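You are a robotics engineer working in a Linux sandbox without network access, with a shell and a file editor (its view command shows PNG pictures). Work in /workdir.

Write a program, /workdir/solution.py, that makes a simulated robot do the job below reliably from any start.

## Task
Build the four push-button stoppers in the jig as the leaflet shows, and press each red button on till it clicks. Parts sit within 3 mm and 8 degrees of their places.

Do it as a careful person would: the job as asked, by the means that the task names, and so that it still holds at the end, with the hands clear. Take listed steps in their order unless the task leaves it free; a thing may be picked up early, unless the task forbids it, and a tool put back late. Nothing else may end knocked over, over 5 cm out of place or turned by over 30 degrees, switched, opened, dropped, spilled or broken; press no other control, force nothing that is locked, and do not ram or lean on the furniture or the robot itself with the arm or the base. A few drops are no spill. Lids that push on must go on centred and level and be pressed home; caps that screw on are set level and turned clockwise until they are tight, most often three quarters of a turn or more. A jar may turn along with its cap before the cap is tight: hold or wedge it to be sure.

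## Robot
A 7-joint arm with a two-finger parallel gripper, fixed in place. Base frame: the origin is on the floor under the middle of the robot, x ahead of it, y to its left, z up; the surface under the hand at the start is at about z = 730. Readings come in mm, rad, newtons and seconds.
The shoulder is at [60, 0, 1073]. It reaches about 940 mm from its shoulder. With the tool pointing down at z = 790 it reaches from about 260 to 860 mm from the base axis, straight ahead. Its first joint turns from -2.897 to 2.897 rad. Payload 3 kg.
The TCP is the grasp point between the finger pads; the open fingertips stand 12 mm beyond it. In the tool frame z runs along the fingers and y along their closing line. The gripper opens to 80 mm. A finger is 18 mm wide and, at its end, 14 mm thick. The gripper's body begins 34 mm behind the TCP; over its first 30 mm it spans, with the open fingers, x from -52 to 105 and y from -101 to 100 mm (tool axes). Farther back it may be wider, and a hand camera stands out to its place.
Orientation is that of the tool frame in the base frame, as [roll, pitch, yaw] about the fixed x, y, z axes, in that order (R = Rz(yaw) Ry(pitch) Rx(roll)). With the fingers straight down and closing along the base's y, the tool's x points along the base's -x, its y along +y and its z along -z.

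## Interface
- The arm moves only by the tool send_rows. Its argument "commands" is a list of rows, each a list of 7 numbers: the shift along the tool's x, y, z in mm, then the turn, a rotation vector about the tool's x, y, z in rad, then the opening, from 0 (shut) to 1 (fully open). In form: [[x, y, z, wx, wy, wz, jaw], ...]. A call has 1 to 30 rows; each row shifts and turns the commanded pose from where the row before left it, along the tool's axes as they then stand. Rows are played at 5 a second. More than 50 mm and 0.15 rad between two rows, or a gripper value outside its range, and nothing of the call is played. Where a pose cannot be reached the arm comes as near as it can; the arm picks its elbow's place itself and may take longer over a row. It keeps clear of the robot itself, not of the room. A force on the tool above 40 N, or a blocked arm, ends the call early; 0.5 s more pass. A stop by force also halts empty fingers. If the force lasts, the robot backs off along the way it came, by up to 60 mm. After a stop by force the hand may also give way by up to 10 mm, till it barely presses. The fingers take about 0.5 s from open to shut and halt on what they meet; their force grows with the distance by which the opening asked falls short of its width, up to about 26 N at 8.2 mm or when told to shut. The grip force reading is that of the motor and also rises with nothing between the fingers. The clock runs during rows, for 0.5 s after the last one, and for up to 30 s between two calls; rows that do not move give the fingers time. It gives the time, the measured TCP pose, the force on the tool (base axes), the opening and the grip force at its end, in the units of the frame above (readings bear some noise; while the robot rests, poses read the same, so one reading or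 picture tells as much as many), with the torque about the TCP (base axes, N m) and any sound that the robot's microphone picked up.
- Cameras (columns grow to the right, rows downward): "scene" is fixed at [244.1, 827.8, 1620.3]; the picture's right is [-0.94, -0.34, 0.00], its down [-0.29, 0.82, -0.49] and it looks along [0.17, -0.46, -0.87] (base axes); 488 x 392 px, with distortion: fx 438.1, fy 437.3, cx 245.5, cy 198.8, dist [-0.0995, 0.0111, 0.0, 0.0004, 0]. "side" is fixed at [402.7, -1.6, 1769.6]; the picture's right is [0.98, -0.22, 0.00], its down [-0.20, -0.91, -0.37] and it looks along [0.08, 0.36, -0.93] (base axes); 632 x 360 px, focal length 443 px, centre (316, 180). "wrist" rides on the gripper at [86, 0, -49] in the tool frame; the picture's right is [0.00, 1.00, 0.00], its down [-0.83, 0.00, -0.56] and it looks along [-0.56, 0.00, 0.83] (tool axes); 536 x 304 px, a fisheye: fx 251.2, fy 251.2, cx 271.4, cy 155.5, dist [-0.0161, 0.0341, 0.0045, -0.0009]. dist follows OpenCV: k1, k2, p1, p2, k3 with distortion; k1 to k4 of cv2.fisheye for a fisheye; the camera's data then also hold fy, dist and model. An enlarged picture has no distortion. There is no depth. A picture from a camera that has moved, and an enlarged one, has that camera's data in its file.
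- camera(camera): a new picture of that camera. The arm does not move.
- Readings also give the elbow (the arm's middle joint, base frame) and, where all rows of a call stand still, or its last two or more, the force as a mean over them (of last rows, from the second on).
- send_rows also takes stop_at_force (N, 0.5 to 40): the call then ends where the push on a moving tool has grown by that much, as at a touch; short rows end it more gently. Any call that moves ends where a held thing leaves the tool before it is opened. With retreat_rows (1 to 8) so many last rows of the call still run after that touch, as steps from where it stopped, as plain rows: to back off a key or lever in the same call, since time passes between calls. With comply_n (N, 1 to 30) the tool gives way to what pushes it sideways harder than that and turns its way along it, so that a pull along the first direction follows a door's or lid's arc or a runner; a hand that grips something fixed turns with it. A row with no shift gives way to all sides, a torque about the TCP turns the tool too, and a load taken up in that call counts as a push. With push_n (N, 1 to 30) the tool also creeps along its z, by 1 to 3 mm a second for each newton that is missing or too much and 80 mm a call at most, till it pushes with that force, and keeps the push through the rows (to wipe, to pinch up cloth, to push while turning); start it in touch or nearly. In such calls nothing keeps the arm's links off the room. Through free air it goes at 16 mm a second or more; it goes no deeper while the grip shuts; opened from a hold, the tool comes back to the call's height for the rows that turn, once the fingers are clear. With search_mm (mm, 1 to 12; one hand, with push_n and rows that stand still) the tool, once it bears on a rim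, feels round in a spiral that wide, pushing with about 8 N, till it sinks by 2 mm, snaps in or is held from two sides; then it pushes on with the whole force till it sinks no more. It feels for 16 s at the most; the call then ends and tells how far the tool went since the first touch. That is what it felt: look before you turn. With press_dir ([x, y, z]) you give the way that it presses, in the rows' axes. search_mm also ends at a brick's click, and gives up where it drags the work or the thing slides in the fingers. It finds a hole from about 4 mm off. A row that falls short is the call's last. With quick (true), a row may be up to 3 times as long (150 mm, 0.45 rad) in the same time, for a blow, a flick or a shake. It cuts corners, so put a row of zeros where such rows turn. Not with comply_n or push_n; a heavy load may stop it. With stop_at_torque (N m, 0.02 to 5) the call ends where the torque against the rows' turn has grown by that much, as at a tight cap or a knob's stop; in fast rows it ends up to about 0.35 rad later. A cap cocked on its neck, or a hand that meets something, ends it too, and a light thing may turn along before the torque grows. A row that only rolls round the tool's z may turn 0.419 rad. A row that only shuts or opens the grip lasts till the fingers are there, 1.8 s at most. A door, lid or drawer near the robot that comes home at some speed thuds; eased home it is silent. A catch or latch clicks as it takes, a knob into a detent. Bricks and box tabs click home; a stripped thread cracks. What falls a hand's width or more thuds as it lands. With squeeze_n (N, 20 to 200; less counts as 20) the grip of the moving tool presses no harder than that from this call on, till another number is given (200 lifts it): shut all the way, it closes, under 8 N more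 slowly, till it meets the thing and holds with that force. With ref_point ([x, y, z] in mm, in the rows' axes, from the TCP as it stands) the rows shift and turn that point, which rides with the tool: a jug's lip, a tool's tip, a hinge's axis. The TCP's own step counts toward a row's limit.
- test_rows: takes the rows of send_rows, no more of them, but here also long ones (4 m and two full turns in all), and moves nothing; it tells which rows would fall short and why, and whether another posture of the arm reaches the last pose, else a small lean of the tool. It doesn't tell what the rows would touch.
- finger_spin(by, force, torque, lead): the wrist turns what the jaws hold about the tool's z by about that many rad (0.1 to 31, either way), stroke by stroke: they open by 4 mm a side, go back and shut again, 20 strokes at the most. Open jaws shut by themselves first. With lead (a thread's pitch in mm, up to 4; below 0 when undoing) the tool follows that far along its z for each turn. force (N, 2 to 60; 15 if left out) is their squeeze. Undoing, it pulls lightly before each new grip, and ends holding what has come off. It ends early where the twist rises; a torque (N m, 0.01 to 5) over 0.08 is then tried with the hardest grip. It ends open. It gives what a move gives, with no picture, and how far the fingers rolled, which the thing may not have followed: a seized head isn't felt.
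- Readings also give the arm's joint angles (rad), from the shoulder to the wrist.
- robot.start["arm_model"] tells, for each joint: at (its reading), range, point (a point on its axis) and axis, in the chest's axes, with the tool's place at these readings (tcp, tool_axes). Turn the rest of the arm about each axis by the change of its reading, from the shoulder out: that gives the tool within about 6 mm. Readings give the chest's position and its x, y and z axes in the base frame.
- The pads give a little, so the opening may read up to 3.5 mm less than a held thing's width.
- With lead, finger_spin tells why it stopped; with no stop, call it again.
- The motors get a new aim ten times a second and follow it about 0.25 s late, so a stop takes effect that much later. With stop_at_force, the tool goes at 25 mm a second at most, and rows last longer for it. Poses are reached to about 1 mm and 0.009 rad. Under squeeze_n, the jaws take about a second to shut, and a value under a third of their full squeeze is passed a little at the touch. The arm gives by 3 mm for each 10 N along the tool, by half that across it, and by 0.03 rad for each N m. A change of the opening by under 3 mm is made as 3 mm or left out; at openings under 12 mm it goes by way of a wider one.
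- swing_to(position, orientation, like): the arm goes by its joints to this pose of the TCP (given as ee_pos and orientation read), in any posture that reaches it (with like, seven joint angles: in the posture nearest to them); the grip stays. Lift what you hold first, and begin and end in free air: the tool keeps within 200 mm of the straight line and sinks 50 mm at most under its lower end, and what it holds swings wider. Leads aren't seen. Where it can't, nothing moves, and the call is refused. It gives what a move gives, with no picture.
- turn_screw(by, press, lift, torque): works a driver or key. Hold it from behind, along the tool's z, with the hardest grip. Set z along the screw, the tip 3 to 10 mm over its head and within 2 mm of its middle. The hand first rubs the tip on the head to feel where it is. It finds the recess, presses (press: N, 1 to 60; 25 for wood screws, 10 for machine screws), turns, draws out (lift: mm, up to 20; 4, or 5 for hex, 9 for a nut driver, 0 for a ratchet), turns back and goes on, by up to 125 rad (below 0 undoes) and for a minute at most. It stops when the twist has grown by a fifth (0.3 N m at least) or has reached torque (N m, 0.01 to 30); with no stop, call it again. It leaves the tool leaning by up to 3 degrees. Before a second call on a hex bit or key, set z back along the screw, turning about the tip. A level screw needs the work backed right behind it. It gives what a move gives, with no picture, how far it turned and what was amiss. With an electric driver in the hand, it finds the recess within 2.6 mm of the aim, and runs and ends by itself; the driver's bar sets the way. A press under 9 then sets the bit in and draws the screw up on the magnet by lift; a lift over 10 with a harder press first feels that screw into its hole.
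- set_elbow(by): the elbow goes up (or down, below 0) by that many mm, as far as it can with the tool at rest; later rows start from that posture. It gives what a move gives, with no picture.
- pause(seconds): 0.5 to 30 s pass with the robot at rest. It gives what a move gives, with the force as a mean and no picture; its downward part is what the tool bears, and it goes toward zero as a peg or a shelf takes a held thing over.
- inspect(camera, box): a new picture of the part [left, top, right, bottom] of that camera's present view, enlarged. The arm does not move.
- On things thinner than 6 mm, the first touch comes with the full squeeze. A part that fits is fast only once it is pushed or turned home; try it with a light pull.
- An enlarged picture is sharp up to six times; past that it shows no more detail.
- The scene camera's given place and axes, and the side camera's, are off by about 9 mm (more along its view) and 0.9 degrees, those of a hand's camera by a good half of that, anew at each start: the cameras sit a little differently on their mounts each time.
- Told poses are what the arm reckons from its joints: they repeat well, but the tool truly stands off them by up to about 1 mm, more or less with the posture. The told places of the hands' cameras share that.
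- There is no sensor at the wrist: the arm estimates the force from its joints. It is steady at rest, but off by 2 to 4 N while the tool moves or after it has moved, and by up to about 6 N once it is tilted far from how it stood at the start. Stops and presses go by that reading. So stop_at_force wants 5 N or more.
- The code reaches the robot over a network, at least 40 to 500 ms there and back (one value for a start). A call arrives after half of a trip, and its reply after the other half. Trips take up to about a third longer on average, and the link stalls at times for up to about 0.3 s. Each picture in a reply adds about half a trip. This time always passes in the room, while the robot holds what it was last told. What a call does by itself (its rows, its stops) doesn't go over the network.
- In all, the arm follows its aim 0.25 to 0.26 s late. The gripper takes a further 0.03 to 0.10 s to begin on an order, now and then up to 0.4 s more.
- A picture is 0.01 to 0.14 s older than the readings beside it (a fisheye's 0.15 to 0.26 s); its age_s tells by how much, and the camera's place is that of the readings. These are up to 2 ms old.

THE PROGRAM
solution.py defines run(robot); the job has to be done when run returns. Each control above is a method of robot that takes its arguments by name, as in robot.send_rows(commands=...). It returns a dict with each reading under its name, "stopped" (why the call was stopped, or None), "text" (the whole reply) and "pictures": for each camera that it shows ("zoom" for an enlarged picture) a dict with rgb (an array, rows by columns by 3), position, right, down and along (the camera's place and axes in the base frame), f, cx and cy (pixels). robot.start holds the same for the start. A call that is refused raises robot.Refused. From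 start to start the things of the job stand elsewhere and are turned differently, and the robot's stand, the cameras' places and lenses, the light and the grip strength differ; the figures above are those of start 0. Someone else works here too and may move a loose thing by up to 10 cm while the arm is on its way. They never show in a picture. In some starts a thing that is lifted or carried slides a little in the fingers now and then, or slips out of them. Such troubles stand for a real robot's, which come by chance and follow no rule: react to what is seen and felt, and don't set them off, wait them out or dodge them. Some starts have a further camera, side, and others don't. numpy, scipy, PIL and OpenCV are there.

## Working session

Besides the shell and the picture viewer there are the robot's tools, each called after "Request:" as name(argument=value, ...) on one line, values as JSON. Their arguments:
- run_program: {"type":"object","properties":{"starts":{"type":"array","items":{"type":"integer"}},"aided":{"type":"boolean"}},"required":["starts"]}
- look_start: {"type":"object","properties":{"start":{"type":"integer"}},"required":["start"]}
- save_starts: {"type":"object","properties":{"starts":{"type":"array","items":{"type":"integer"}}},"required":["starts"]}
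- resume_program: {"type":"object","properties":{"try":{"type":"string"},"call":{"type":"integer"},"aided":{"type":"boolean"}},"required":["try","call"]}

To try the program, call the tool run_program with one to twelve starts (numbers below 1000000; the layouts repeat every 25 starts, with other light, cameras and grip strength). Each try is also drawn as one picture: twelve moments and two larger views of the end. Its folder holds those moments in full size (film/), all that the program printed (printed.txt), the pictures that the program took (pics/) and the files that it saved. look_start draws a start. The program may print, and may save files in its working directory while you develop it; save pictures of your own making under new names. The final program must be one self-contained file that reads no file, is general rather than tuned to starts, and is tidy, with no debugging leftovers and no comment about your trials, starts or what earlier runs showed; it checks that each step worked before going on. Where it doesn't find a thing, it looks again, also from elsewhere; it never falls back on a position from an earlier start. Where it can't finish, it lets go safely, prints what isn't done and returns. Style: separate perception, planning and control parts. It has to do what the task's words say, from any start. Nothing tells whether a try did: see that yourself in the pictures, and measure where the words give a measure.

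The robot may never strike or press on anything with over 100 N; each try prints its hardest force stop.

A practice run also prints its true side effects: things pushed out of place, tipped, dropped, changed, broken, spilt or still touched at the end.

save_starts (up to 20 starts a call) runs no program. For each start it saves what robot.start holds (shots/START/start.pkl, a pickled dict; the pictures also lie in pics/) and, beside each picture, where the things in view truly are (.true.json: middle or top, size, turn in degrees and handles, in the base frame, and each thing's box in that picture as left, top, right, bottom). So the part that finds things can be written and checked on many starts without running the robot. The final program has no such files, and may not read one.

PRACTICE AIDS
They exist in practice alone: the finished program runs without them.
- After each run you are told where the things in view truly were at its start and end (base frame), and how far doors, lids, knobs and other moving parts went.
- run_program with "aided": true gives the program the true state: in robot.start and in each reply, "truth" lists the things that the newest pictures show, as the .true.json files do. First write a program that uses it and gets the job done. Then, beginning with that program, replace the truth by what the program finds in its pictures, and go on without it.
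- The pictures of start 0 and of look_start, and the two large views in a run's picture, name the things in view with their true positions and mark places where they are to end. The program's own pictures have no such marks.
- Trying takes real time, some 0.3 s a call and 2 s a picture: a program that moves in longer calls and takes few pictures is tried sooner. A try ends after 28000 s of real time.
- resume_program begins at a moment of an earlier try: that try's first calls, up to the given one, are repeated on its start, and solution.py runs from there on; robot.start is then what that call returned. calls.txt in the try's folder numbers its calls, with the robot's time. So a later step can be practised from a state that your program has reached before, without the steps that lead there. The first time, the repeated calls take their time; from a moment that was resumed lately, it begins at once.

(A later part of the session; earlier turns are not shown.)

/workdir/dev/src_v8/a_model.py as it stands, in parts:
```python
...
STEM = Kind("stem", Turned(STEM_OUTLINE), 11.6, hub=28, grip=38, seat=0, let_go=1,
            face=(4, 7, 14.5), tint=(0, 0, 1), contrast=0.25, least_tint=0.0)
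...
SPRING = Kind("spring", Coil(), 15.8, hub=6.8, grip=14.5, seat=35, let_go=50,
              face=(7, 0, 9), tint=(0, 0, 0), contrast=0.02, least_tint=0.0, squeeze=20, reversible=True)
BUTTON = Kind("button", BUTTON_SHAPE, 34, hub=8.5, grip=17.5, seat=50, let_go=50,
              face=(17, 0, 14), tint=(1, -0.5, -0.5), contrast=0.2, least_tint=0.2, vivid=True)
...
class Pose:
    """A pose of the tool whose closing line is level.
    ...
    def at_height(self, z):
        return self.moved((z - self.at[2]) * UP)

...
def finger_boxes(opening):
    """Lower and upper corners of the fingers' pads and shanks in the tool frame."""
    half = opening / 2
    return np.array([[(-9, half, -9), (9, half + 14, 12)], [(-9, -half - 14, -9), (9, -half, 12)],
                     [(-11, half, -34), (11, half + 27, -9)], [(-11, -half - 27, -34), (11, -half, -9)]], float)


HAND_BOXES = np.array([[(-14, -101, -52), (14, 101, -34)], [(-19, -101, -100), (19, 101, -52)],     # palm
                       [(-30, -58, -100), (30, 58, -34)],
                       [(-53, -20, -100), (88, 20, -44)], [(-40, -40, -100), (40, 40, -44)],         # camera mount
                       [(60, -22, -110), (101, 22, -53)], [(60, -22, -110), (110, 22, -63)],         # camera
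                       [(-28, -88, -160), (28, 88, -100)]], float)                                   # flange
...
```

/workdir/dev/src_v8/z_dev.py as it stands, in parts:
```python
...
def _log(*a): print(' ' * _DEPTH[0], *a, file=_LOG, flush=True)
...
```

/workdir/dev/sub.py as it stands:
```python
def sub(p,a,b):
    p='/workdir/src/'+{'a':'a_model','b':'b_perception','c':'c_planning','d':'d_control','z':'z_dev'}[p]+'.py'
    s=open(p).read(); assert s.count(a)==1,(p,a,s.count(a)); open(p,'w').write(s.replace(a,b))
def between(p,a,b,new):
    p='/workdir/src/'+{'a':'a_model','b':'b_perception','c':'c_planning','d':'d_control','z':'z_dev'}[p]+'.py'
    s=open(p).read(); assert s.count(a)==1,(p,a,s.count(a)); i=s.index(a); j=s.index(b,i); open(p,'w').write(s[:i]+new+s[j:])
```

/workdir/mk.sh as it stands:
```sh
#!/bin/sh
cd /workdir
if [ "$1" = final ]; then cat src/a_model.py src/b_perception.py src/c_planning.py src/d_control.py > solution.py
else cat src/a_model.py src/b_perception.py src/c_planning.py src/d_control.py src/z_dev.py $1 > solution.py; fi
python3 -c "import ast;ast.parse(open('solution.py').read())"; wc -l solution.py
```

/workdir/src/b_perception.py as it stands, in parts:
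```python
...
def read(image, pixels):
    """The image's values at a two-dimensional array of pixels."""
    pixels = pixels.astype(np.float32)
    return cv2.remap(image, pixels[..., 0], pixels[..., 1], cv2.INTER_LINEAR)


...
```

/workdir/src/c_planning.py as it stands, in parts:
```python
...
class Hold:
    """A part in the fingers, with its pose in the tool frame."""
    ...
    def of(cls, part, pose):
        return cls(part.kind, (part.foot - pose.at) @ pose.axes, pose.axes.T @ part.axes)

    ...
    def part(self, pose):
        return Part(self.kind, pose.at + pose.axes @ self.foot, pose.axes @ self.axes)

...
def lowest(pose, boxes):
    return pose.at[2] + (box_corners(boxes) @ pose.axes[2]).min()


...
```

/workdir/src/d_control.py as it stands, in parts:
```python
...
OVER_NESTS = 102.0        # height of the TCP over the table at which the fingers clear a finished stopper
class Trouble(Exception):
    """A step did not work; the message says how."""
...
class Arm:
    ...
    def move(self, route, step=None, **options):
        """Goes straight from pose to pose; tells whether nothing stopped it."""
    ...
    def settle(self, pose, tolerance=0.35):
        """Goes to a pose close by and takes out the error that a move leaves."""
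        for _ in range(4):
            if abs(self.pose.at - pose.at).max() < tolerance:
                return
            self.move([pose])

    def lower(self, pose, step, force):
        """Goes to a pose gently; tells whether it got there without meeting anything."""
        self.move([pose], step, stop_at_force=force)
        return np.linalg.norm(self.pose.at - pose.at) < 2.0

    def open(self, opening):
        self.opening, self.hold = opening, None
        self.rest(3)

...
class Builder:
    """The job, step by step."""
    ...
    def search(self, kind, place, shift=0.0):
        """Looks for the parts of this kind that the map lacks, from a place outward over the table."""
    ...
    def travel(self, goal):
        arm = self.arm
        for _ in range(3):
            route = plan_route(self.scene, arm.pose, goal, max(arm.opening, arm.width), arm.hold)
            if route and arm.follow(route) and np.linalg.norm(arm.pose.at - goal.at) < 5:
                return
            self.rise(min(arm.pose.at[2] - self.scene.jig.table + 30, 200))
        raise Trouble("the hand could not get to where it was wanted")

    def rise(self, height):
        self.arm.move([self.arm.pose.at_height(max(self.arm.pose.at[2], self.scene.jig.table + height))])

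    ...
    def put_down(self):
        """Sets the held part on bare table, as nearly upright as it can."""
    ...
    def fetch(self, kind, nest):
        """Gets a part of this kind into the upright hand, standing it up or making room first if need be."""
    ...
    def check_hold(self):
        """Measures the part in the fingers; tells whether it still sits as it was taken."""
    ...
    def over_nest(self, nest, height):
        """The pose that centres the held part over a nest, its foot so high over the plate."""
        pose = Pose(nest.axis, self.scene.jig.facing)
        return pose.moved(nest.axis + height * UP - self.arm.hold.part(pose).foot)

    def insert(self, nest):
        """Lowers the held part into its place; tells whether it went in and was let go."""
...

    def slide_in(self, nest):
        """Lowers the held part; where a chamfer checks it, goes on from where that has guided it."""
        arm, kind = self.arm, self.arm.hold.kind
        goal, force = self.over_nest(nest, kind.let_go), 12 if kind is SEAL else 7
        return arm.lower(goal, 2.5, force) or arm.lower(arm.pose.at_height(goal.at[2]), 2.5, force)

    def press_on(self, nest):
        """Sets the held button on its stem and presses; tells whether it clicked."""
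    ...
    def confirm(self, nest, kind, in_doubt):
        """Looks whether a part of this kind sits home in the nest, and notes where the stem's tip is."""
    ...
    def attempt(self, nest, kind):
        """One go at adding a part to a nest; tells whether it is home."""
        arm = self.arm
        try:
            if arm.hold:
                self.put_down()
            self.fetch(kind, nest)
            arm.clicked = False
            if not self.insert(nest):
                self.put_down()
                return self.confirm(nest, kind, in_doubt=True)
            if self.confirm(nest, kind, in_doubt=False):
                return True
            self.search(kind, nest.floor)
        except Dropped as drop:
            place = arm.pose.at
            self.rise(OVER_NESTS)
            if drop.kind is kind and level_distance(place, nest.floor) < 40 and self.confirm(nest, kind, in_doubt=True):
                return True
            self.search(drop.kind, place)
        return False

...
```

```bash
cd /workdir; cat > /tmp/e4.py <<'EOF'
exec(open('/workdir/dev/sub.py').read())
sub('d','''        for _ in range(3):
            if not (arm.lower(self.over_nest(nest, entry + 16), 5, 9) and self.check_hold()):
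                break
''','''        free = kind is not STEM or arm.lower(self.over_nest(nest, entry + 16), 5, 9)
        for _ in range(3):
            arm.settle(self.over_nest(nest, entry + 16), 2)
            if not (free and self.check_hold()):
                break
''') if False else None
between('d','''        for _ in range(3):
            if not (arm.lower(self.over_nest(nest, entry + 16), 5, 9)''','''    def slide_in''','''        for _ in range(3 if arm.lower(self.over_nest(nest, entry + 16), 5, 9) else 0):
            if not self.check_hold():
                break
            arm.settle(self.over_nest(nest, entry + 3))
            if self.press_on(nest) if kind is BUTTON else self.slide_in(nest):
                arm.open(kind.width + 12)
                self.rise(OVER_NESTS)
                return True
            arm.move([self.over_nest(nest, entry + 16)])
        arm.move([self.over_nest(nest, STEM.shape.height + 16)])
        return False

''')
sub('d','''        for _ in range(3 if arm.lower(self.over_nest(nest, entry + 16), 5, 9) else 0):
            if not self.check_hold():
                break
''','''        free = arm.lower(self.over_nest(nest, entry + 16), 5, 9)
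        for _ in range(3):
            if not (free and self.check_hold()):
                break
''')
sub('d','''            if not self.insert(nest):
                self.put_down()
                return self.confirm(nest, kind, in_doubt=True)
            if self.confirm(nest, kind, in_doubt=False):
                return True
''','''            went_in = self.insert(nest)
            if not went_in:
                self.put_down()
            if self.confirm(nest, kind, in_doubt=not went_in):
                return True
''')
EOF
python3 /tmp/e4.py; cat > dev/exp16.py <<'EOF'

# ---- experiment: lay parts on their side, and take them by their ends first
_TIP = [False]; _FORCE = [False]; _rest = resting_poses; _opts = grasp_options
def resting_poses(hold):
    if not _TIP[0]: return _rest(hold)
    pose = Pose(np.zeros(3), 0.0, np.radians(-58)); part = hold.part(pose)
    return [pose.at_height(max(-part.bottom, 1.5 - lowest(pose, finger_boxes(0)), 5.5 - lowest(pose, HAND_BOXES)))]
def grasp_options(scene, part, lean):
    for g, h in _opts(scene, part, lean):
        if not (_FORCE[0] and part.tilt > 1.2) or Hold.of(part, g.pose).endwise: yield g, h
_take = Builder.take
def _take2(self, grasp):
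    if Hold.of(grasp.part, grasp.pose).endwise: _FORCE[0] = False; _log('INJ endwise')
    return _take(self, grasp)
Builder.take = _take2
_add = Builder.add
def _add2(self, nest, kind):
    if kind in (STEM, SPRING) and nest.name in 'AC':
        try:
            self.fetch(kind, nest); _TIP[0] = True; _log('INJ tip'); self.put_down(); _FORCE[0] = True
        except Dropped as d:
            place = self.arm.pose.at; self.rise(OVER_NESTS); _TIP[0] = False; self.search(d.kind, place)
        except Trouble: pass
        _TIP[0] = False
    reason = _add(self, nest, kind); _FORCE[0] = False
    if reason: raise Trouble(f'{nest.name} {kind.name}: {reason}')
Builder.add = _add2
EOF
./mk.sh dev/exp16.py; sed -n '/def insert/,/def slide_in/p' src/d_control.py
```

```text
2025 solution.py
    def insert(self, nest):
        """Lowers the held part into its place; tells whether it went in and was let go."""
        arm, kind = self.arm, self.arm.hold.kind
        entry = NEST_RING.height if kind is STEM else STEM.shape.height
        self.travel(self.over_nest(nest, STEM.shape.height + 16))
        free = arm.lower(self.over_nest(nest, entry + 16), 5, 9)
        for _ in range(3):
            if not (free and self.check_hold()):
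                break
            arm.settle(self.over_nest(nest, entry + 3))
            if self.press_on(nest) if kind is BUTTON else self.slide_in(nest):
                arm.open(kind.width + 12)
                self.rise(OVER_NESTS)
                return True
            arm.move([self.over_nest(nest, entry + 16)])
        arm.move([self.over_nest(nest, STEM.shape.height + 16)])
        return False

    def slide_in(self, nest):
```

Request:
run_program(starts=[3,8,14,18], aided=true)

```text
start 3: the program ran to its end; ended at 1402 s after 800 calls; force stops 0; side effects: none; picture: runs/036_start3/film.png
truly, at the start (base frame, mm): valve stem middle [445.0, -132.0, 758.0], turned -5.0 degrees; valve seal middle [524.0, -116.0, 734.0], turned 12.0 degrees; cream stopper body middle [712.0, -240.0, 749.0], turned 45.0 degrees; button spring middle [525.0, 44.0, 737.0], turned -37.0 degrees; valve stem middle [715.0, -125.0, 758.0], turned 72.0 degrees; valve seal middle [454.0, 45.0, 734.0], turned 45.0 degrees; black stopper body middle [419.0, -356.0, 749.0], turned 82.0 degrees; button spring middle [489.0, -402.0, 737.0], turned 100.0 degrees; valve stem middle [672.0, 71.0, 758.0], turned 32.0 degrees; valve seal middle [502.0, -243.0, 734.0], turned 161.0 degrees; black stopper body middle [506.0, -605.0, 749.0], turned -64.0 degrees; button spring middle [710.0, -304.0, 737.0], turned -55.0 degrees; valve stem middle [699.0, 174.0, 758.0], turned 53.0 degrees; valve seal middle [574.0, 119.0, 734.0], turned -83.0 degrees; cream stopper body middle [775.0, -530.0, 749.0], turned -72.0 degrees; button spring middle [500.0, -351.0, 737.0], turned 72.0 degrees
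truly, at the end (base frame, mm): valve stem middle [598.0, -196.0, 768.0], turned -1.0 degrees; valve seal middle [598.0, -121.0, 749.0], turned 11.0 degrees; cream stopper body middle [598.0, -121.0, 772.0], turned 40.0 degrees; button spring middle [599.0, -120.0, 782.0], turned -15.0 degrees; valve stem middle [598.0, -121.0, 768.0], turned -173.0 degrees; valve seal middle [598.0, -271.0, 749.0], turned 43.0 degrees; black stopper body middle [598.0, -196.0, 772.0], turned 82.0 degrees; button spring middle [597.0, -347.0, 782.0], turned 98.0 degrees; valve seal middle [598.0, -196.0, 749.0], turned 165.0 degrees; black stopper body middle [598.0, -271.0, 772.0], turned -15.0 degrees; valve stem middle [597.0, -346.0, 768.0], turned 52.0 degrees; valve seal middle [598.0, -346.0, 749.0], turned -81.0 degrees; cream stopper body middle [598.0, -346.0, 772.0], turned -148.0 degrees; push button middle [599.0, -271.0, 798.0], turned -94.0 degrees; push button middle [598.0, -121.0, 798.0], turned 0.0 degrees; push button middle [597.0, -346.0, 798.0], turned 41.0 degrees
All four stoppers are built and their buttons clicked.

start 8: the program ran to its end; ended at 1883 s after 945 calls; force stops 0; side effects: none; picture: runs/036_start8/film.png
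truly, at the start (base frame, mm): valve stem middle [146.0, 524.0, 758.0], turned -48.0 degrees; valve seal middle [255.0, 237.0, 734.0], turned -12.0 degrees; cream stopper body middle [542.0, 37.0, 749.0], turned -128.0 degrees; button spring middle [325.0, 200.0, 737.0], turned -174.0 degrees; valve stem middle [553.0, 349.0, 758.0], turned 172.0 degrees; valve seal middle [513.0, 403.0, 734.0], turned 82.0 degrees; black stopper body middle [623.0, -49.0, 749.0], turned 86.0 degrees; button spring middle [369.0, 132.0, 737.0], turned -12.0 degrees; valve stem middle [245.0, 380.0, 758.0], turned 139.0 degrees; valve seal middle [286.0, 528.0, 734.0], turned -88.0 degrees; black stopper body middle [396.0, 275.0, 749.0], turned -146.0 degrees; button spring middle [152.0, 352.0, 737.0], turned -94.0 degrees; valve stem middle [282.0, 642.0, 758.0], turned 104.0 degrees; valve seal middle [688.0, 163.0, 734.0], turned -56.0 degrees; cream stopper body middle [766.0, 61.0, 749.0], turned -30.0 degrees; button spring middle [636.0, 305.0, 737.0], turned -67.0 degrees
truly, at the end (base frame, mm): valve stem middle [561.0, 214.0, 768.0], turned -49.0 degrees; valve seal middle [456.0, 320.0, 749.0], turned -12.0 degrees; cream stopper body middle [402.0, 373.0, 772.0], turned -132.0 degrees; valve stem middle [456.0, 320.0, 768.0], turned -70.0 degrees; valve seal middle [402.0, 373.0, 749.0], turned 109.0 degrees; black stopper body middle [508.0, 267.0, 772.0], turned 81.0 degrees; valve stem middle [402.0, 373.0, 768.0], turned 134.0 degrees; valve seal middle [562.0, 214.0, 749.0], turned -85.0 degrees; black stopper body middle [455.0, 320.0, 772.0], turned -145.0 degrees; button spring middle [561.0, 214.0, 782.0], turned -90.0 degrees; valve stem middle [508.0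, 268.0, 768.0], turned -161.0 degrees; valve seal middle [508.0, 267.0, 749.0], turned -59.0 degrees; cream stopper body middle [561.0, 215.0, 772.0], turned 15.0 degrees; button spring middle [455.0, 320.0, 782.0], turned -45.0 degrees; push button middle [561.0, 214.0, 798.0], turned -113.0 degrees; push button middle [402.0, 373.0, 798.0], turned -9.0 degrees
All four stoppers are built and their buttons clicked.

start 14: the program ran to its end; ended at 1739 s after 978 calls; force stops 0; side effects: none; picture: runs/036_start14/film.png
truly, at the start (base frame, mm): valve stem middle [349.0, 684.0, 758.0], turned -142.0 degrees; valve seal middle [299.0, 391.0, 734.0], turned 125.0 degrees; cream stopper body middle [683.0, 179.0, 749.0], turned 73.0 degrees; button spring middle [266.0, 638.0, 737.0], turned 137.0 degrees; valve stem middle [267.0, 452.0, 758.0], turned -50.0 degrees; valve seal middle [280.0, 516.0, 734.0], turned 18.0 degrees; black stopper body middle [641.0, 103.0, 749.0], turned 143.0 degrees; button spring middle [478.0, 618.0, 737.0], turned -127.0 degrees; valve stem middle [202.0, 661.0, 758.0], turned -97.0 degrees; valve seal middle [404.0, 326.0, 734.0], turned -130.0 degrees; black stopper body middle [827.0, 424.0, 749.0], turned 116.0 degrees; button spring middle [691.0, 270.0, 737.0], turned -118.0 degrees; valve stem middle [321.0, 596.0, 758.0], turned -7.0 degrees; valve seal middle [139.0, 675.0, 734.0], turned 135.0 degrees; cream stopper body middle [832.0, 240.0, 749.0], turned -68.0 degrees; button spring middle [646.0, 280.0, 737.0], turned 100.0 degrees
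truly, at the end (base frame, mm): valve stem middle [438.0, 550.0, 768.0], turned -140.0 degrees; valve seal middle [544.0, 443.0, 749.0], turned 125.0 degrees; cream stopper body middle [437.0, 550.0, 772.0], turned 77.0 degrees; button spring middle [438.0, 550.0, 782.0], turned 169.0 degrees; valve stem middle [491.0, 497.0, 768.0], turned -47.0 degrees; valve seal middle [437.0, 550.0, 749.0], turned 23.0 degrees; black stopper body middle [491.0, 497.0, 772.0], turned 143.0 degrees; button spring middle [596.0, 390.0, 782.0], turned 79.0 degrees; valve stem middle [596.0, 391.0, 768.0], turned -95.0 degrees; valve seal middle [491.0, 497.0, 749.0], turned -136.0 degrees; black stopper body middle [544.0, 443.0, 772.0], turned 115.0 degrees; button spring middle [544.0, 444.0, 782.0], turned -91.0 degrees; valve stem middle [544.0, 444.0, 768.0], turned -86.0 degrees; valve seal middle [596.0, 390.0, 749.0], turned 131.0 degrees; cream stopper body middle [596.0, 391.0, 772.0], turned -25.0 degrees; push button middle [438.0, 550.0, 798.0], turned 9.0 degrees
All four stoppers are built and their buttons clicked.

start 18: the program ran to its end; ended at 1920 s after 946 calls; force stops 0; side effects: none; picture: runs/036_start18/film.png
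truly, at the start (base frame, mm): valve stem middle [240.0, 469.0, 758.0], turned -62.0 degrees; valve seal middle [344.0, 628.0, 734.0], turned 7.0 degrees; cream stopper body middle [554.0, 442.0, 749.0], turned -149.0 degrees; button spring middle [120.0, 419.0, 737.0], turned 114.0 degrees; valve stem middle [294.0, 599.0, 758.0], turned -39.0 degrees; valve seal middle [167.0, 579.0, 734.0], turned -43.0 degrees; black stopper body middle [715.0, 191.0, 749.0], turned -106.0 degrees; button spring middle [307.0, 480.0, 737.0], turned -122.0 degrees; valve stem middle [212.0, 549.0, 758.0], turned 24.0 degrees; valve seal middle [292.0, 303.0, 734.0], turned -141.0 degrees; black stopper body middle [880.0, 269.0, 749.0], turned -179.0 degrees; button spring middle [300.0, 251.0, 737.0], turned 111.0 degrees; valve stem middle [388.0, 216.0, 758.0], turned 160.0 degrees; valve seal middle [359.0, 540.0, 734.0], turned 112.0 degrees; cream stopper body middle [812.0, 215.0, 749.0], turned 74.0 degrees; button spring middle [428.0, 320.0, 737.0], turned -39.0 degrees
truly, at the end (base frame, mm): valve stem middle [402.0, 445.0, 768.0], turned 138.0 degrees; valve seal middle [508.0, 337.0, 749.0], turned 12.0 degrees; cream stopper body middle [401.0, 444.0, 772.0], turned -151.0 degrees; button spring middle [508.0, 338.0, 782.0], turned 165.0 degrees; valve stem middle [508.0, 338.0, 768.0], turned -168.0 degrees; black stopper body middle [455.0, 391.0, 772.0], turned -102.0 degrees; button spring middle [402.0, 444.0, 782.0], turned 56.0 degrees; valve stem middle [562.0, 285.0, 768.0], turned 19.0 degrees; valve seal middle [455.0, 391.0, 749.0], turned -144.0 degrees; black stopper body middle [508.0, 337.0, 772.0], turned -177.0 degrees; button spring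 middle [456.0, 390.0, 782.0], turned 115.0 degrees; valve stem middle [455.0, 391.0, 768.0], turned 156.0 degrees; valve seal middle [401.0, 445.0, 749.0], turned 71.0 degrees; cream stopper body middle [561.0, 284.0, 772.0], turned 78.0 degrees; button spring middle [561.0, 285.0, 782.0], turned -40.0 degrees; push button middle [562.0, 285.0, 798.0], turned -16.0 degrees
All four stoppers are built and their buttons clicked.
```

```bash
cd /workdir; . dev/show.sh; for s in 3 8 14 18; do echo == $s; story 036_start$s "" 9999 140 | grep -v "> add\|l0> o[0-9]* r\([0-9][0-9]\|[5-9]\)\|stopped in row" | grep -v " take [a-z ]*  s" | cut -c1-130 | head -48; done
```

```text
== 3
#54 INJ tip
#76 fallen <stem [674.6, 4.4, 747.4] ax[0.37, -0.91, -0.21] s0.85> T[0.0, -0.0, -1.6]
#76 INJ endwise
#95 fallen <stem [670.5, 18.4, 746.7] ax[0.45, -0.87, -0.21] s0.86> T[-0.0, -0.0, -0.8]
#95 take stem [0.45, -0.87, -0.21]  s0.86 (683,-6,753) y117 l35> o30 r9.0>]
#147 fallen <stem [684.4, -13.9, 730.4] ax s0.84> T[-0.4, -0.1, -0.4]
#196 INJ tip
#219 fallen <stem [674.2, 87.8, 747.5] ax[0.11, -0.97, -0.21] s0.86> T[-0.3, 0.3, -1.5]
#219 INJ endwise
#238 fallen <stem [669.5, 79.4, 747.4] ax[0.22, -0.95, -0.22] s0.86> T[0.3, 0.2, -1.4]
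#238 take stem [0.22, -0.95, -0.22]  s0.86 (675,52,753) y102 l35> o30 r9.0>]
#298 fallen <stem [682.3, 47.6, 730.4] ax s0.85> T[-0.3, -0.6, -0.4]
#524 fallen <cream body [621.3, -506.5, 730.4] ax s0.77> T[-0.3, 0.5, -0.4]
#554 INJ tip
#571 fallen <spring [510.5, 30.2, 730.4] ax s0.85> T[-0.5, 0.8, -0.2]
#617 INJ tip
#647 fallen <spring [513.9, -332.8, 730.4] ax s0.89> T[0.1, -0.2, -0.2]
#775 fallen <button [641.2, -485.4, 730.4] ax s0.95> 
== 8
#60 INJ tip
#79 fallen <stem [407.1, 180.6, 746.7] ax[0.96, 0.16, -0.22] s0.84> T[-0.1, -0.0, -0.5]
#79 INJ endwise
#101 fallen <stem [403.6, 189.9, 746.7] ax[0.95, 0.2, -0.22] s0.87> T[-0.3, 0.5, -0.5]
#101 take stem [0.95, 0.2, -0.22]  s0.87 (430,195,752) y194 l25> o30 r9.7>]
#158 fallen <stem [449.1, 196.1, 729.8] ax s0.83> T[-0.1, -0.1, 0.2]
#201 INJ tip
#231 fallen <stem [264.5, 632.9, 746.5] ax[0.97, 0.09, -0.22] s0.85> T[0.3, -0.3, -0.3]
#231 INJ endwise
#250 fallen <stem [261.5, 616.5, 746.7] ax[0.97, 0.09, -0.22] s0.82> T[0.2, -0.1, -0.7]
#250 take stem [0.97, 0.09, -0.22]  s0.82 (288,619,753) y187 l35> o30 r9.0>]
#275 > search [stem, [288.5, 618.8, 740.6]]
#291 fallen <stem [261.6, 616.5, 746.7] ax[0.97, 0.09, -0.22] s0.86> T[0.2, -0.0, -0.6]
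#291 < take False
#291 take stem [0.97, 0.09, -0.22]  s0.86 (288,619,752) y7 l-52> o30 r8.3>]
#335 fallen <stem [292.4, 615.7, 729.8] ax s0.82> T[0.6, 0.3, 0.2]
#551 INJ tip
#578 fallen <spring [338.2, 210.7, 738.6] ax[-0.21, 0.98, 0.01] s0.81> T[0.2, 0.6, -0.6]
#578 INJ endwise
#597 fallen <spring [332.1, 204.2, 738.5] ax[-0.21, 0.98, 0.0] s0.82> T[0.3, 0.2, -0.5]
#597 take spring [-0.21, 0.98, 0.0]  s0.82 (330,210,746) y102 l-45> o34 r10.0>]
#655 fallen <spring [353.9, 196.6, 738.0] ax[-0.86, 0.51, 0.01] s0.81> T[-0.1, -0.1, -0.1]
#655 take spring [-0.86, 0.51, 0.01]  s0.81 (348,200,745) y149 l25> o34 r10.1>]
#731 fallen <spring [341.5, 202.5, 729.8] ax s0.86> T[-0.5, 0.5, 0.4]
#779 INJ tip
#801 fallen <spring [370.0, 126.8, 729.8] ax s0.82> T[0.0, 0.2, 0.4]
#924 fallen <button [798.3, 111.4, 729.8] ax s0.89> 
== 14
#51 INJ tip
#58 ! put_down Dropped('the stem left the fingers')
#59 > search [stem, [235.0, 585.8, 794.8]]
#69 fallen <stem [228.0, 589.1, 746.3] ax[0.97, 0.14, -0.21] s0.84> T[-1.0, 1.0, -0.4]
#69 take stem [0.97, 0.14, -0.21]  s0.84 (255,593,753) y189 l35> o30 r9.0>]
#126 fallen <stem [234.7, 589.0, 729.6] ax s0.79> T[-1.7, 1.0, 0.4]
#176 INJ tip
#195 fallen <stem [211.5, 589.7, 746.1] ax[0.98, 0.06, -0.21] s0.81> T[-1.8, 0.6, -0.1]
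#195 INJ endwise
#216 fallen <stem [200.3, 581.0, 746.7] ax[0.97, 0.09, -0.22] s0.81> T[-1.5, 0.5, -0.6]
#216 take stem [0.97, 0.09, -0.22]  s0.81 (227,583,753) y186 l35> o30 r9.0>]
#271 fallen <stem [231.8, 589.7, 729.6] ax s0.78> T[-0.8, 0.3, 0.4]
#383 > search [seal, [234.5, 589.0, 826.5]]
#391 fallen <seal [207.9, 611.2, 729.6] ax s0.78> T[-0.9, 0.8, -0.1]
#472 ! put_down Dropped('the black body left the fingers')
#473 > search [black body, [730.7, 323.5, 788.7]]
#483 fallen <black body [711.0, 329.6, 729.6] ax s0.81> T[-0.0, 1.4, 0.4]
#522 fallen <cream body [732.2, 158.0, 729.6] ax s0.79> T[-0.2, 1.0, 0.4]
#551 INJ tip
#573 fallen <spring [281.5, 628.2, 735.7] ax[-1.0, -0.08, 0.02] s0.82> T[-1.7, 1.3, 2.2]
#573 INJ endwise
#592 fallen <spring [275.1, 627.2, 737.6] ax[-0.99, -0.11, 0.02] s0.83> T[-1.3, 0.5, 0.2]
#592 take spring [-0.99, -0.11, 0.02]  s0.83 (268,626,745) y6 l25> o34 r18.9>]
#628 fallen <spring [276.4, 625.2, 729.6] ax s0.86> T[-1.4, 1.8, 0.6]
#638 > search [spring, [386.5, 573.6, 823.6]]
#646 fallen <spring [355.2, 588.0, 729.6] ax s0.84> T[-1.2, 1.0, 0.6]
#695 INJ tip
#718 fallen <spring [689.0, 142.7, 738.1] ax[-0.23, 0.97, -0.0] s0.82> T[-0.5, 0.7, -0.1]
#718 INJ endwise
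#738 fallen <spring [693.9, 135.5, 738.3] ax[-0.21, 0.98, 0.01] s0.85> T[-0.5, 0.9, -0.4]
#738 take spring [-0.21, 0.98, 0.01]  s0.85 (692,142,746) y102 l-45> o34 r10.0>]
#786 fallen <spring [662.7, 161.8, 738.1] ax[-0.04, -1.0, 0.0] s0.87> T[-0.4, 1.0, -0.1]
#786 take spring [-0.04, -1.0, 0.0]  s0.87 (662,155,745) y90 l25> o34 r13.0>]
#831 fallen <spring [659.1, 138.3, 729.6] ax s0.88> T[-0.1, 0.7, 0.6]
#870 fallen <spring [509.7, 611.7, 729.6] ax s0.86> T[-0.7, 0.3, 0.6]
== 18
#57 INJ tip
#84 fallen <stem [216.1, 460.2, 746.8] ax[0.9, -0.37, -0.22] s0.89> T[-0.4, 0.2, -0.8]
#84 INJ endwise
#106 fallen <stem [221.9, 458.6, 746.7] ax[0.9, -0.38, -0.21] s0.88> T[-0.1, -0.0, -0.8]
#106 take stem [0.9, -0.38, -0.21]  s0.88 (247,448,746) y156 l25> o30 r11.0>]
#158 fallen <stem [264.9, 450.0, 730.3] ax s0.87> T[0.1, 0.0, -0.3]
#210 INJ tip
#232 fallen <stem [261.4, 587.4, 746.8] ax[0.91, -0.37, -0.21] s0.86> T[0.2, -0.1, -0.9]
#232 INJ endwise
#251 fallen <stem [264.4, 587.5, 746.7] ax[0.9, -0.37, -0.21] s0.87> T[0.3, 0.0, -0.8]
#251 take stem [0.9, -0.37, -0.21]  s0.87 (289,577,746) y156 l25> o30 r11.3>]
#298 fallen <stem [281.2, 594.1, 730.3] ax s0.85> T[-0.2, -0.1, -0.3]
#511 fallen <black body [728.2, 251.9, 730.3] ax s0.76> T[-0.2, 0.1, -0.3]
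#555 INJ tip
#577 fallen <spring [287.4, 490.9, 738.9] ax[0.41, 0.91, -0.01] s0.83> T[-0.2, -0.1, -0.8]
#577 INJ endwise
#596 fallen <spring [281.7, 486.5, 738.8] ax[0.42, 0.91, -0.01] s0.86> T[0.5, 0.3, -0.8]
#596 take spring [0.42, 0.91, -0.01]  s0.86 (284,492,746) y71 l-45> o34 r8.9>]
#643 fallen <spring [278.3, 506.5, 730.3] ax s0.83> T[-0.3, 0.5, -0.1]
#671 ! take Dropped('the spring left the fingers')
#672 > search [spring, [299.0, 251.2, 817.9]]
#680 fallen <spring [314.6, 246.8, 730.3] ax s0.86> T[0.4, 0.2, -0.1]
#706 INJ tip
#725 fallen <spring [155.4, 443.5, 737.9] ax[-0.73, -0.69, 0.01] s0.86> T[-0.5, 0.1, 0.0]
#725 INJ endwise
#744 fallen <spring [150.9, 440.3, 737.8] ax[-0.73, -0.69, 0.02] s0.85> T[-0.0, 0.4, -0.0]
#744 take spring [-0.73, -0.69, 0.02]  s0.85 (146,435,746) y43 l-45> o34 r10.0>]
#757 ! put_down Dropped('the spring left the fingers')
#758 > search [spring, [150.4, 434.6, 821.0]]
#766 fallen <spring [148.8, 443.1, 730.3] ax s0.82> T[0.2, -0.1, -0.1]
#806 fallen <spring [401.9, 293.8, 730.3] ax s0.85> T[0.1, 0.2, -0.1]
#925 fallen <button [727.6, 252.6, 730.3] ax s0.94> 
```

```bash
cd /workdir; . dev/show.sh; show 036_start8 250 278 170 | tail -32; show 036_start8 610 645 150 | grep -v "swing_to" | tail -22
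```

```text
> take [<G <stem [261.5, 616.5, 746.7] ax[0.97, 0.09, -0.22] s0.82> <P [288.8, 619.1, 753.3] y187 l35> o30 r9.0>]
#251 t493.2 n5  [275.3, 624.8, 838.5] F [0.6, -1.2, -0.4] w 29.6 0.0
#252 swing_to [-0.1, 0.0, -0.1] off 0.02 [1.382, 0.639, -0.143, 1.794, 0.028, 0.688, 1.197]
#253 swing_to [0.4, -0.3, 0.1] off 0.02 [1.272, 0.632, -0.024, 1.794, -0.082, 0.688, 1.265]
#254 t497.8 n5  [277.3, 624.6, 837.1] F [0.2, -0.4, 0.2] w 29.6 0.0
#255 t499.7 n5  [279.1, 623.0, 835.1] F [-0.6, 0.5, -0.6] w 29.6 0.0
#256 swing_to [-0.2, -0.1, -0.1] off 0.05 [1.243, 0.599, -0.007, 1.927, -0.166, 0.431, 0.525]
#257 t503.0 n5  [280.7, 623.2, 834.3] F [0.3, -0.4, 0.0] w 29.6 0.0
#258 swing_to [-0.2, 0.1, -0.1] off 0.04 [1.126, 0.595, 0.098, 1.977, -0.145, 0.305, 0.075]
#259 swing_to [-0.1, 0.1, 0.0] off 0.04 [1.203, 0.592, 0.026, 1.979, -0.031, 0.302, -0.005]
#260 t507.4 n5  [282.8, 622.1, 833.1] F [-0.6, -0.5, 1.0] w 29.6 0.1
#261 swing_to [0.1, 0.0, 0.0] off 0.09 [0.986, 0.607, 0.237, 2.0, 0.086, 0.25, -0.574]
#262 swing_to [-0.2, 0.0, 0.0] off 0.15 [1.087, 0.597, 0.148, 1.995, 0.248, 0.258, -0.691]
#263 t511.8 n5  [284.1, 621.1, 831.1] F [-1.1, -2.2, -1.0] w 29.6 0.0
#264 swing_to [-0.4, 0.2, 0.0] off 0.11 [0.908, 0.63, 0.312, 1.955, 0.396, 0.356, -1.271]
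#265 swing_to [-0.9, 0.1, 0.5] off 0.18 [1.037, 0.613, 0.185, 1.941, 0.559, 0.389, -1.377]
#266 t516.3 n5  [286.9, 620.3, 829.3] F [-0.9, -0.5, -1.0] w 29.6 0.0
#267 swing_to [-0.3, 0.0, -0.3] off 0.1 [0.916, 0.663, 0.26, 1.841, 0.545, 0.613, -1.784]
#268 swing_to [0.5, 0.0, 0.1] off 0.14 [1.03, 0.651, 0.136, 1.831, 0.654, 0.648, -1.848]
#269 t520.6 n5  [287.3, 619.7, 828.5] F [-0.2, -1.5, -0.3] w 29.6 0.0
#270 swing_to [0.8, 0.0, -0.1] off 0.08 [1.038, 0.733, 0.077, 1.651, 0.6, 0.967, -2.161]
#271 t523.9 n5  [288.4, 619.4, 826.8] F [-0.6, -1.5, -0.6] w 29.6 0.0
#272 inspect
fit <stem [261.3, 616.3, 746.7] ax[0.97, 0.09, -0.22] s0.88> moved [-0.22, -0.26, 0.0]  TRUE[0.5, 0.2, -0.7]
#273 t526.4 n2  [288.6, 618.4, 827.1] F [-0.2, -2.0, -0.4] w 29.6 0.0
#274 t530.5 n16 {'stop_at_force': 9} [287.1, 618.1, 756.5] F [0.4, -1.6, 1.4] w 29.6 0.1
#275 t532.0 n3  [288.9, 619.5, 826.5] F [-2.0, -0.7, -1.3] w 29.6 0.1
> search [stem, [288.53, 618.82, 740.67]]
> seek [stem, [288.53, 618.82, 740.67]]
#276 t534.0 n5  [278.5, 607.6, 848.6] F [0.2, -0.1, 0.1] w 80.0 0.1
#277 t535.9 n5  [266.0, 597.3, 871.3] F [-0.8, -1.2, -0.1] w 80.0 0.0
#278 swing_to [-0.2, -0.2, -0.3] off 0.1 [1.103, 0.489, 0.096, 1.97, 0.457, 0.627, -1.613]
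#612 inspect
fit <spring [332.1, 201.8, 738.5] ax[-0.21, 0.98, 0.0] s0.87> moved [0.03, -2.33, 0.0]  TRUE[0.3, 2.5, -0.5]
#613 t1223.2 n2  [331.3, 208.9, 819.6] F [-0.6, -1.1, -0.4] w 33.4 0.0
#614 t1227.3 n16 {'stop_at_force': 9} [330.6, 208.4, 747.4] F [-1.4, -0.9, 0.3] w 33.4 0.0
#615 t1228.6 n2  [330.7, 208.5, 745.9] F [-2.0, -1.0, -0.3] w 33.4 0.0
#616 t1231.5 n6 {'squeeze_n': 20} [330.7, 208.5, 746.0] F [-1.8, -1.0, -0.2] w 15.7 18.7
#617 t1233.4 n5  [331.1, 208.3, 819.4] F [-0.7, -1.3, -1.7] w 15.7 18.8
< take True
> put_down []
#618 t1235.4 n5  [332.6, 208.1, 820.2] F [-0.1, -2.2, -0.4] w 15.7 19.1
#621 t1239.5 n5  [334.5, 207.1, 819.4] F [1.0, -0.2, -0.2] w 15.7 19.1
#624 t1243.7 n5  [335.7, 206.8, 819.7] F [0.7, -0.1, -0.1] w 15.7 19.3
#628 t1249.6 n5  [337.4, 206.2, 820.2] F [-0.5, 0.1, -2.1] w 15.7 19.2
#631 inspect
#632 t1254.2 n4  [337.3, 206.4, 770.7] F [-1.0, -1.2, 0.1] w 15.7 18.5
#633 t1257.9 n14 {'stop_at_force': 6} [337.2, 206.2, 746.6] F [-0.3, -1.2, 2.4] w 15.7 19.1
#634 t1259.6 n3  [337.1, 206.2, 746.7] F [-0.3, -1.2, 2.5] w 29.7 0.1
#635 t1261.1 n3  [338.0, 206.0, 819.7] F [-1.3, -0.4, -1.3] w 29.7 0.1
> study [spring, [331.31, 209.81, 744.6]]
#636 t1262.9 n4  [334.9, 203.5, 826.2] F [0.2, -1.4, -1.0] w 29.7 0.1
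#640 t1268.2 n4  [332.1, 201.0, 831.8] F [-0.1, -1.3, -0.6] w 29.7 0.1
#645 t1277.2 n4  [327.9, 198.4, 837.7] F [-0.1, -0.4, 0.2] w 29.7 0.0
```

```bash
cd /workdir; ./mk.sh final; cp -r src dev/src_v9; awk 'length>120{print FILENAME": "FNR}' solution.py; python3 -m pyflakes solution.py 2>&1 | head; grep -n -i "debug\|trial\|start [0-9]\|run [0-9]\|truth\|open(\|TODO\|earlier" solution.py | grep -v "arm.open\|self.open\|def open\|in_the_open"; python3 - <<'EOF'
import ast,re,collections
s=open('/workdir/solution.py').read(); t=ast.parse(s)
names=[n.name for n in ast.walk(t) if isinstance(n,(ast.FunctionDef,ast.ClassDef))]
for n in t.body:
    if isinstance(n,ast.Assign):
        for x in ast.walk(n.targets[0]):
            if isinstance(x,ast.Name): names.append(x.id)
    if isinstance(n,(ast.Import,ast.ImportFrom)): names+= [a.asname or a.name for a in n.names]
print([n for n in set(names) if len(re.findall(r'\b'+n+r'\b',s))<2])
EOF
sed -n '/^def would_grip/,/^def plan_grasp/p;/^def fit_from_two_sides/,/^# ====/p' solution.py
```

```text
1912 solution.py
python3.13: No module named pyflakes
['run']
def fit_from_two_sides(views, scene, kind, middle):
    """Poses of a part near a point that two views agree on, each with its shape."""
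    covers = scene.around()
    for view, other in (views, views[::-1]):
        for part, shape in fit_any_way(view, scene, kind, middle, kind.shape.radius + 6)[:4]:
            ray = unit(part.middle - view.eye)
            along = [search_shape(other, shape, part.moved(ray * depth), 1.5, covers)
                     for depth in np.arange(-36, 37, 2.0)]
            depth = (max(along, key=lambda fit: fit.score).foot - part.foot) @ ray
            fit = refine_shape(views, shape, part.moved(ray * depth), FREE, covers)
            for variant in kind.shape.variants:
                yield refine_shape(views, variant, fit, FREE, covers), variant


def fit_fallen(views, scene, kind, point):
    """The pose of a part at a point or perched over it, whose edges are not those of known things; or None."""
    blind = [view.without(known_edges(view, scene)) for view in views]
    solid = np.vstack([thing.skin() for thing in scene.around()])
    perch = solid[np.linalg.norm((solid - point)[:, :2], axis=1) < 25, 2].max(initial=0) + kind.shape.height / 2
    for rise in np.arange(0, np.clip(perch - point[2] + 12, 1, 51), 25):
        fits = [fit for fit, shape in fit_from_two_sides(views, scene, kind, point + rise * UP)
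                if fit.score > SURE_FIT and could_lie(scene, fit)
                and refine_shape(blind, shape, fit, FREE / 1000, scene.around()).score > GOOD_FIT]
        best = max(fits, key=lambda fit: fit.evidence, default=None)
        if best and best.tilt < 0.15 and abs(best.bottom - scene.jig.table) < 3:
            return Part(kind, np.append(best.middle[:2], scene.jig.table), score=best.score)
        if best:
            return best
    return None


# ======================================================================================
def would_grip(pose, part):
    """Whether the pads cover enough of the band by which a part is held, and miss a stem's foot; or both its ends."""
    axis, shape = part.axes[:, 2], part.kind.shape
    if Hold.of(part, pose).endwise:
        heights = shape.flesh[Block(pose, np.array([(-8, -40, -9), (8, 40, 11)])).contains(part.flesh()), 2]
        return min((heights < 3).sum(), (heights > shape.height - 3).sum()) >= 5
    band = part.foot + np.outer(part.kind.hub + np.arange(-4, 5), axis)
    covered = Block(pose, np.array([(-8, -5, -9), (8, 5, 11)])).contains(band).sum()
    return covered >= 4 and not (part.kind is STEM and axis @ pose.axes[:, 2] > 0.25)


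def left_to_right(hold):
    """The tilt that a held part keeps when the tool has leaned as far as it can to stand it up."""
    return min(hold.part(Pose(np.zeros(3), 0.0, lean)).tilt for lean in np.radians(np.arange(-48, 33, 8)))


def grasp_options(scene, part, lean):
    """Ways to take a part with the tool leaning so far, each with how much speaks against it."""
    kind, axis = part.kind, part.axes[:, 2]
    offsets = [(0, 0, 0)]                     # ahead and up, from the middle of the grip, and the risk of it
    if part.astray:
        offsets = lattice([0, -5, 5], [0, 3, 7, 11], [0])
    elif lean:
        short = min(6, kind.shape.height / 3) * np.array([-np.sign(lean), 0.6 * (kind.grip > 25)])
        offsets += [(*short, 0)] + [(*1.7 * short, 8)] * int(abs(lean) > 0.7)
    for yaw in bearing(part.foot) + np.radians(np.arange(-95, 215, 5 if abs(lean) > 0.4 or part.astray else 10)):
        endwise = abs(axis @ heading(yaw + np.pi / 2)) > 0.95
        askew = abs(axis @ heading(yaw if endwise else yaw + np.pi / 2))
        if askew > 0.15:
            continue
        centred = Pose(part.middle if endwise else part.foot + axis * (kind.hub if part.tilt > 0.4 else kind.grip),
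                       yaw, lean)
        centred = centred.moved(UP * max(0, scene.jig.table + 1.5 - lowest(centred, finger_boxes(0))))
        hold = Hold.of(part, centred)
        handicap = abs(yaw - scene.jig.facing) * (0.3 if lean else 1) + 3 * (lean != 0) + 4 * abs(lean)
        if part.astray:
            left = left_to_right(hold)
            handicap += 40 * askew + 25 * max(0, left - 0.25) + 15 * (left > RIGHTS_ITSELF)
        for ahead, up, risk in offsets:
            pose = centred.moved(ahead * heading(yaw) + up * UP)
            if would_grip(pose, part) or not part.astray:
                tried = sum(pose.is_like(other) for other in scene.failed)
                for spare in (18, 9):
                    extra = risk + 0.3 * np.hypot(ahead, up) + (spare < 12) + 6 * tried
                    yield Grasp(part, pose, hold.width + spare), handicap + extra


def plan_grasp(scene, part, leans=LEANS):
```

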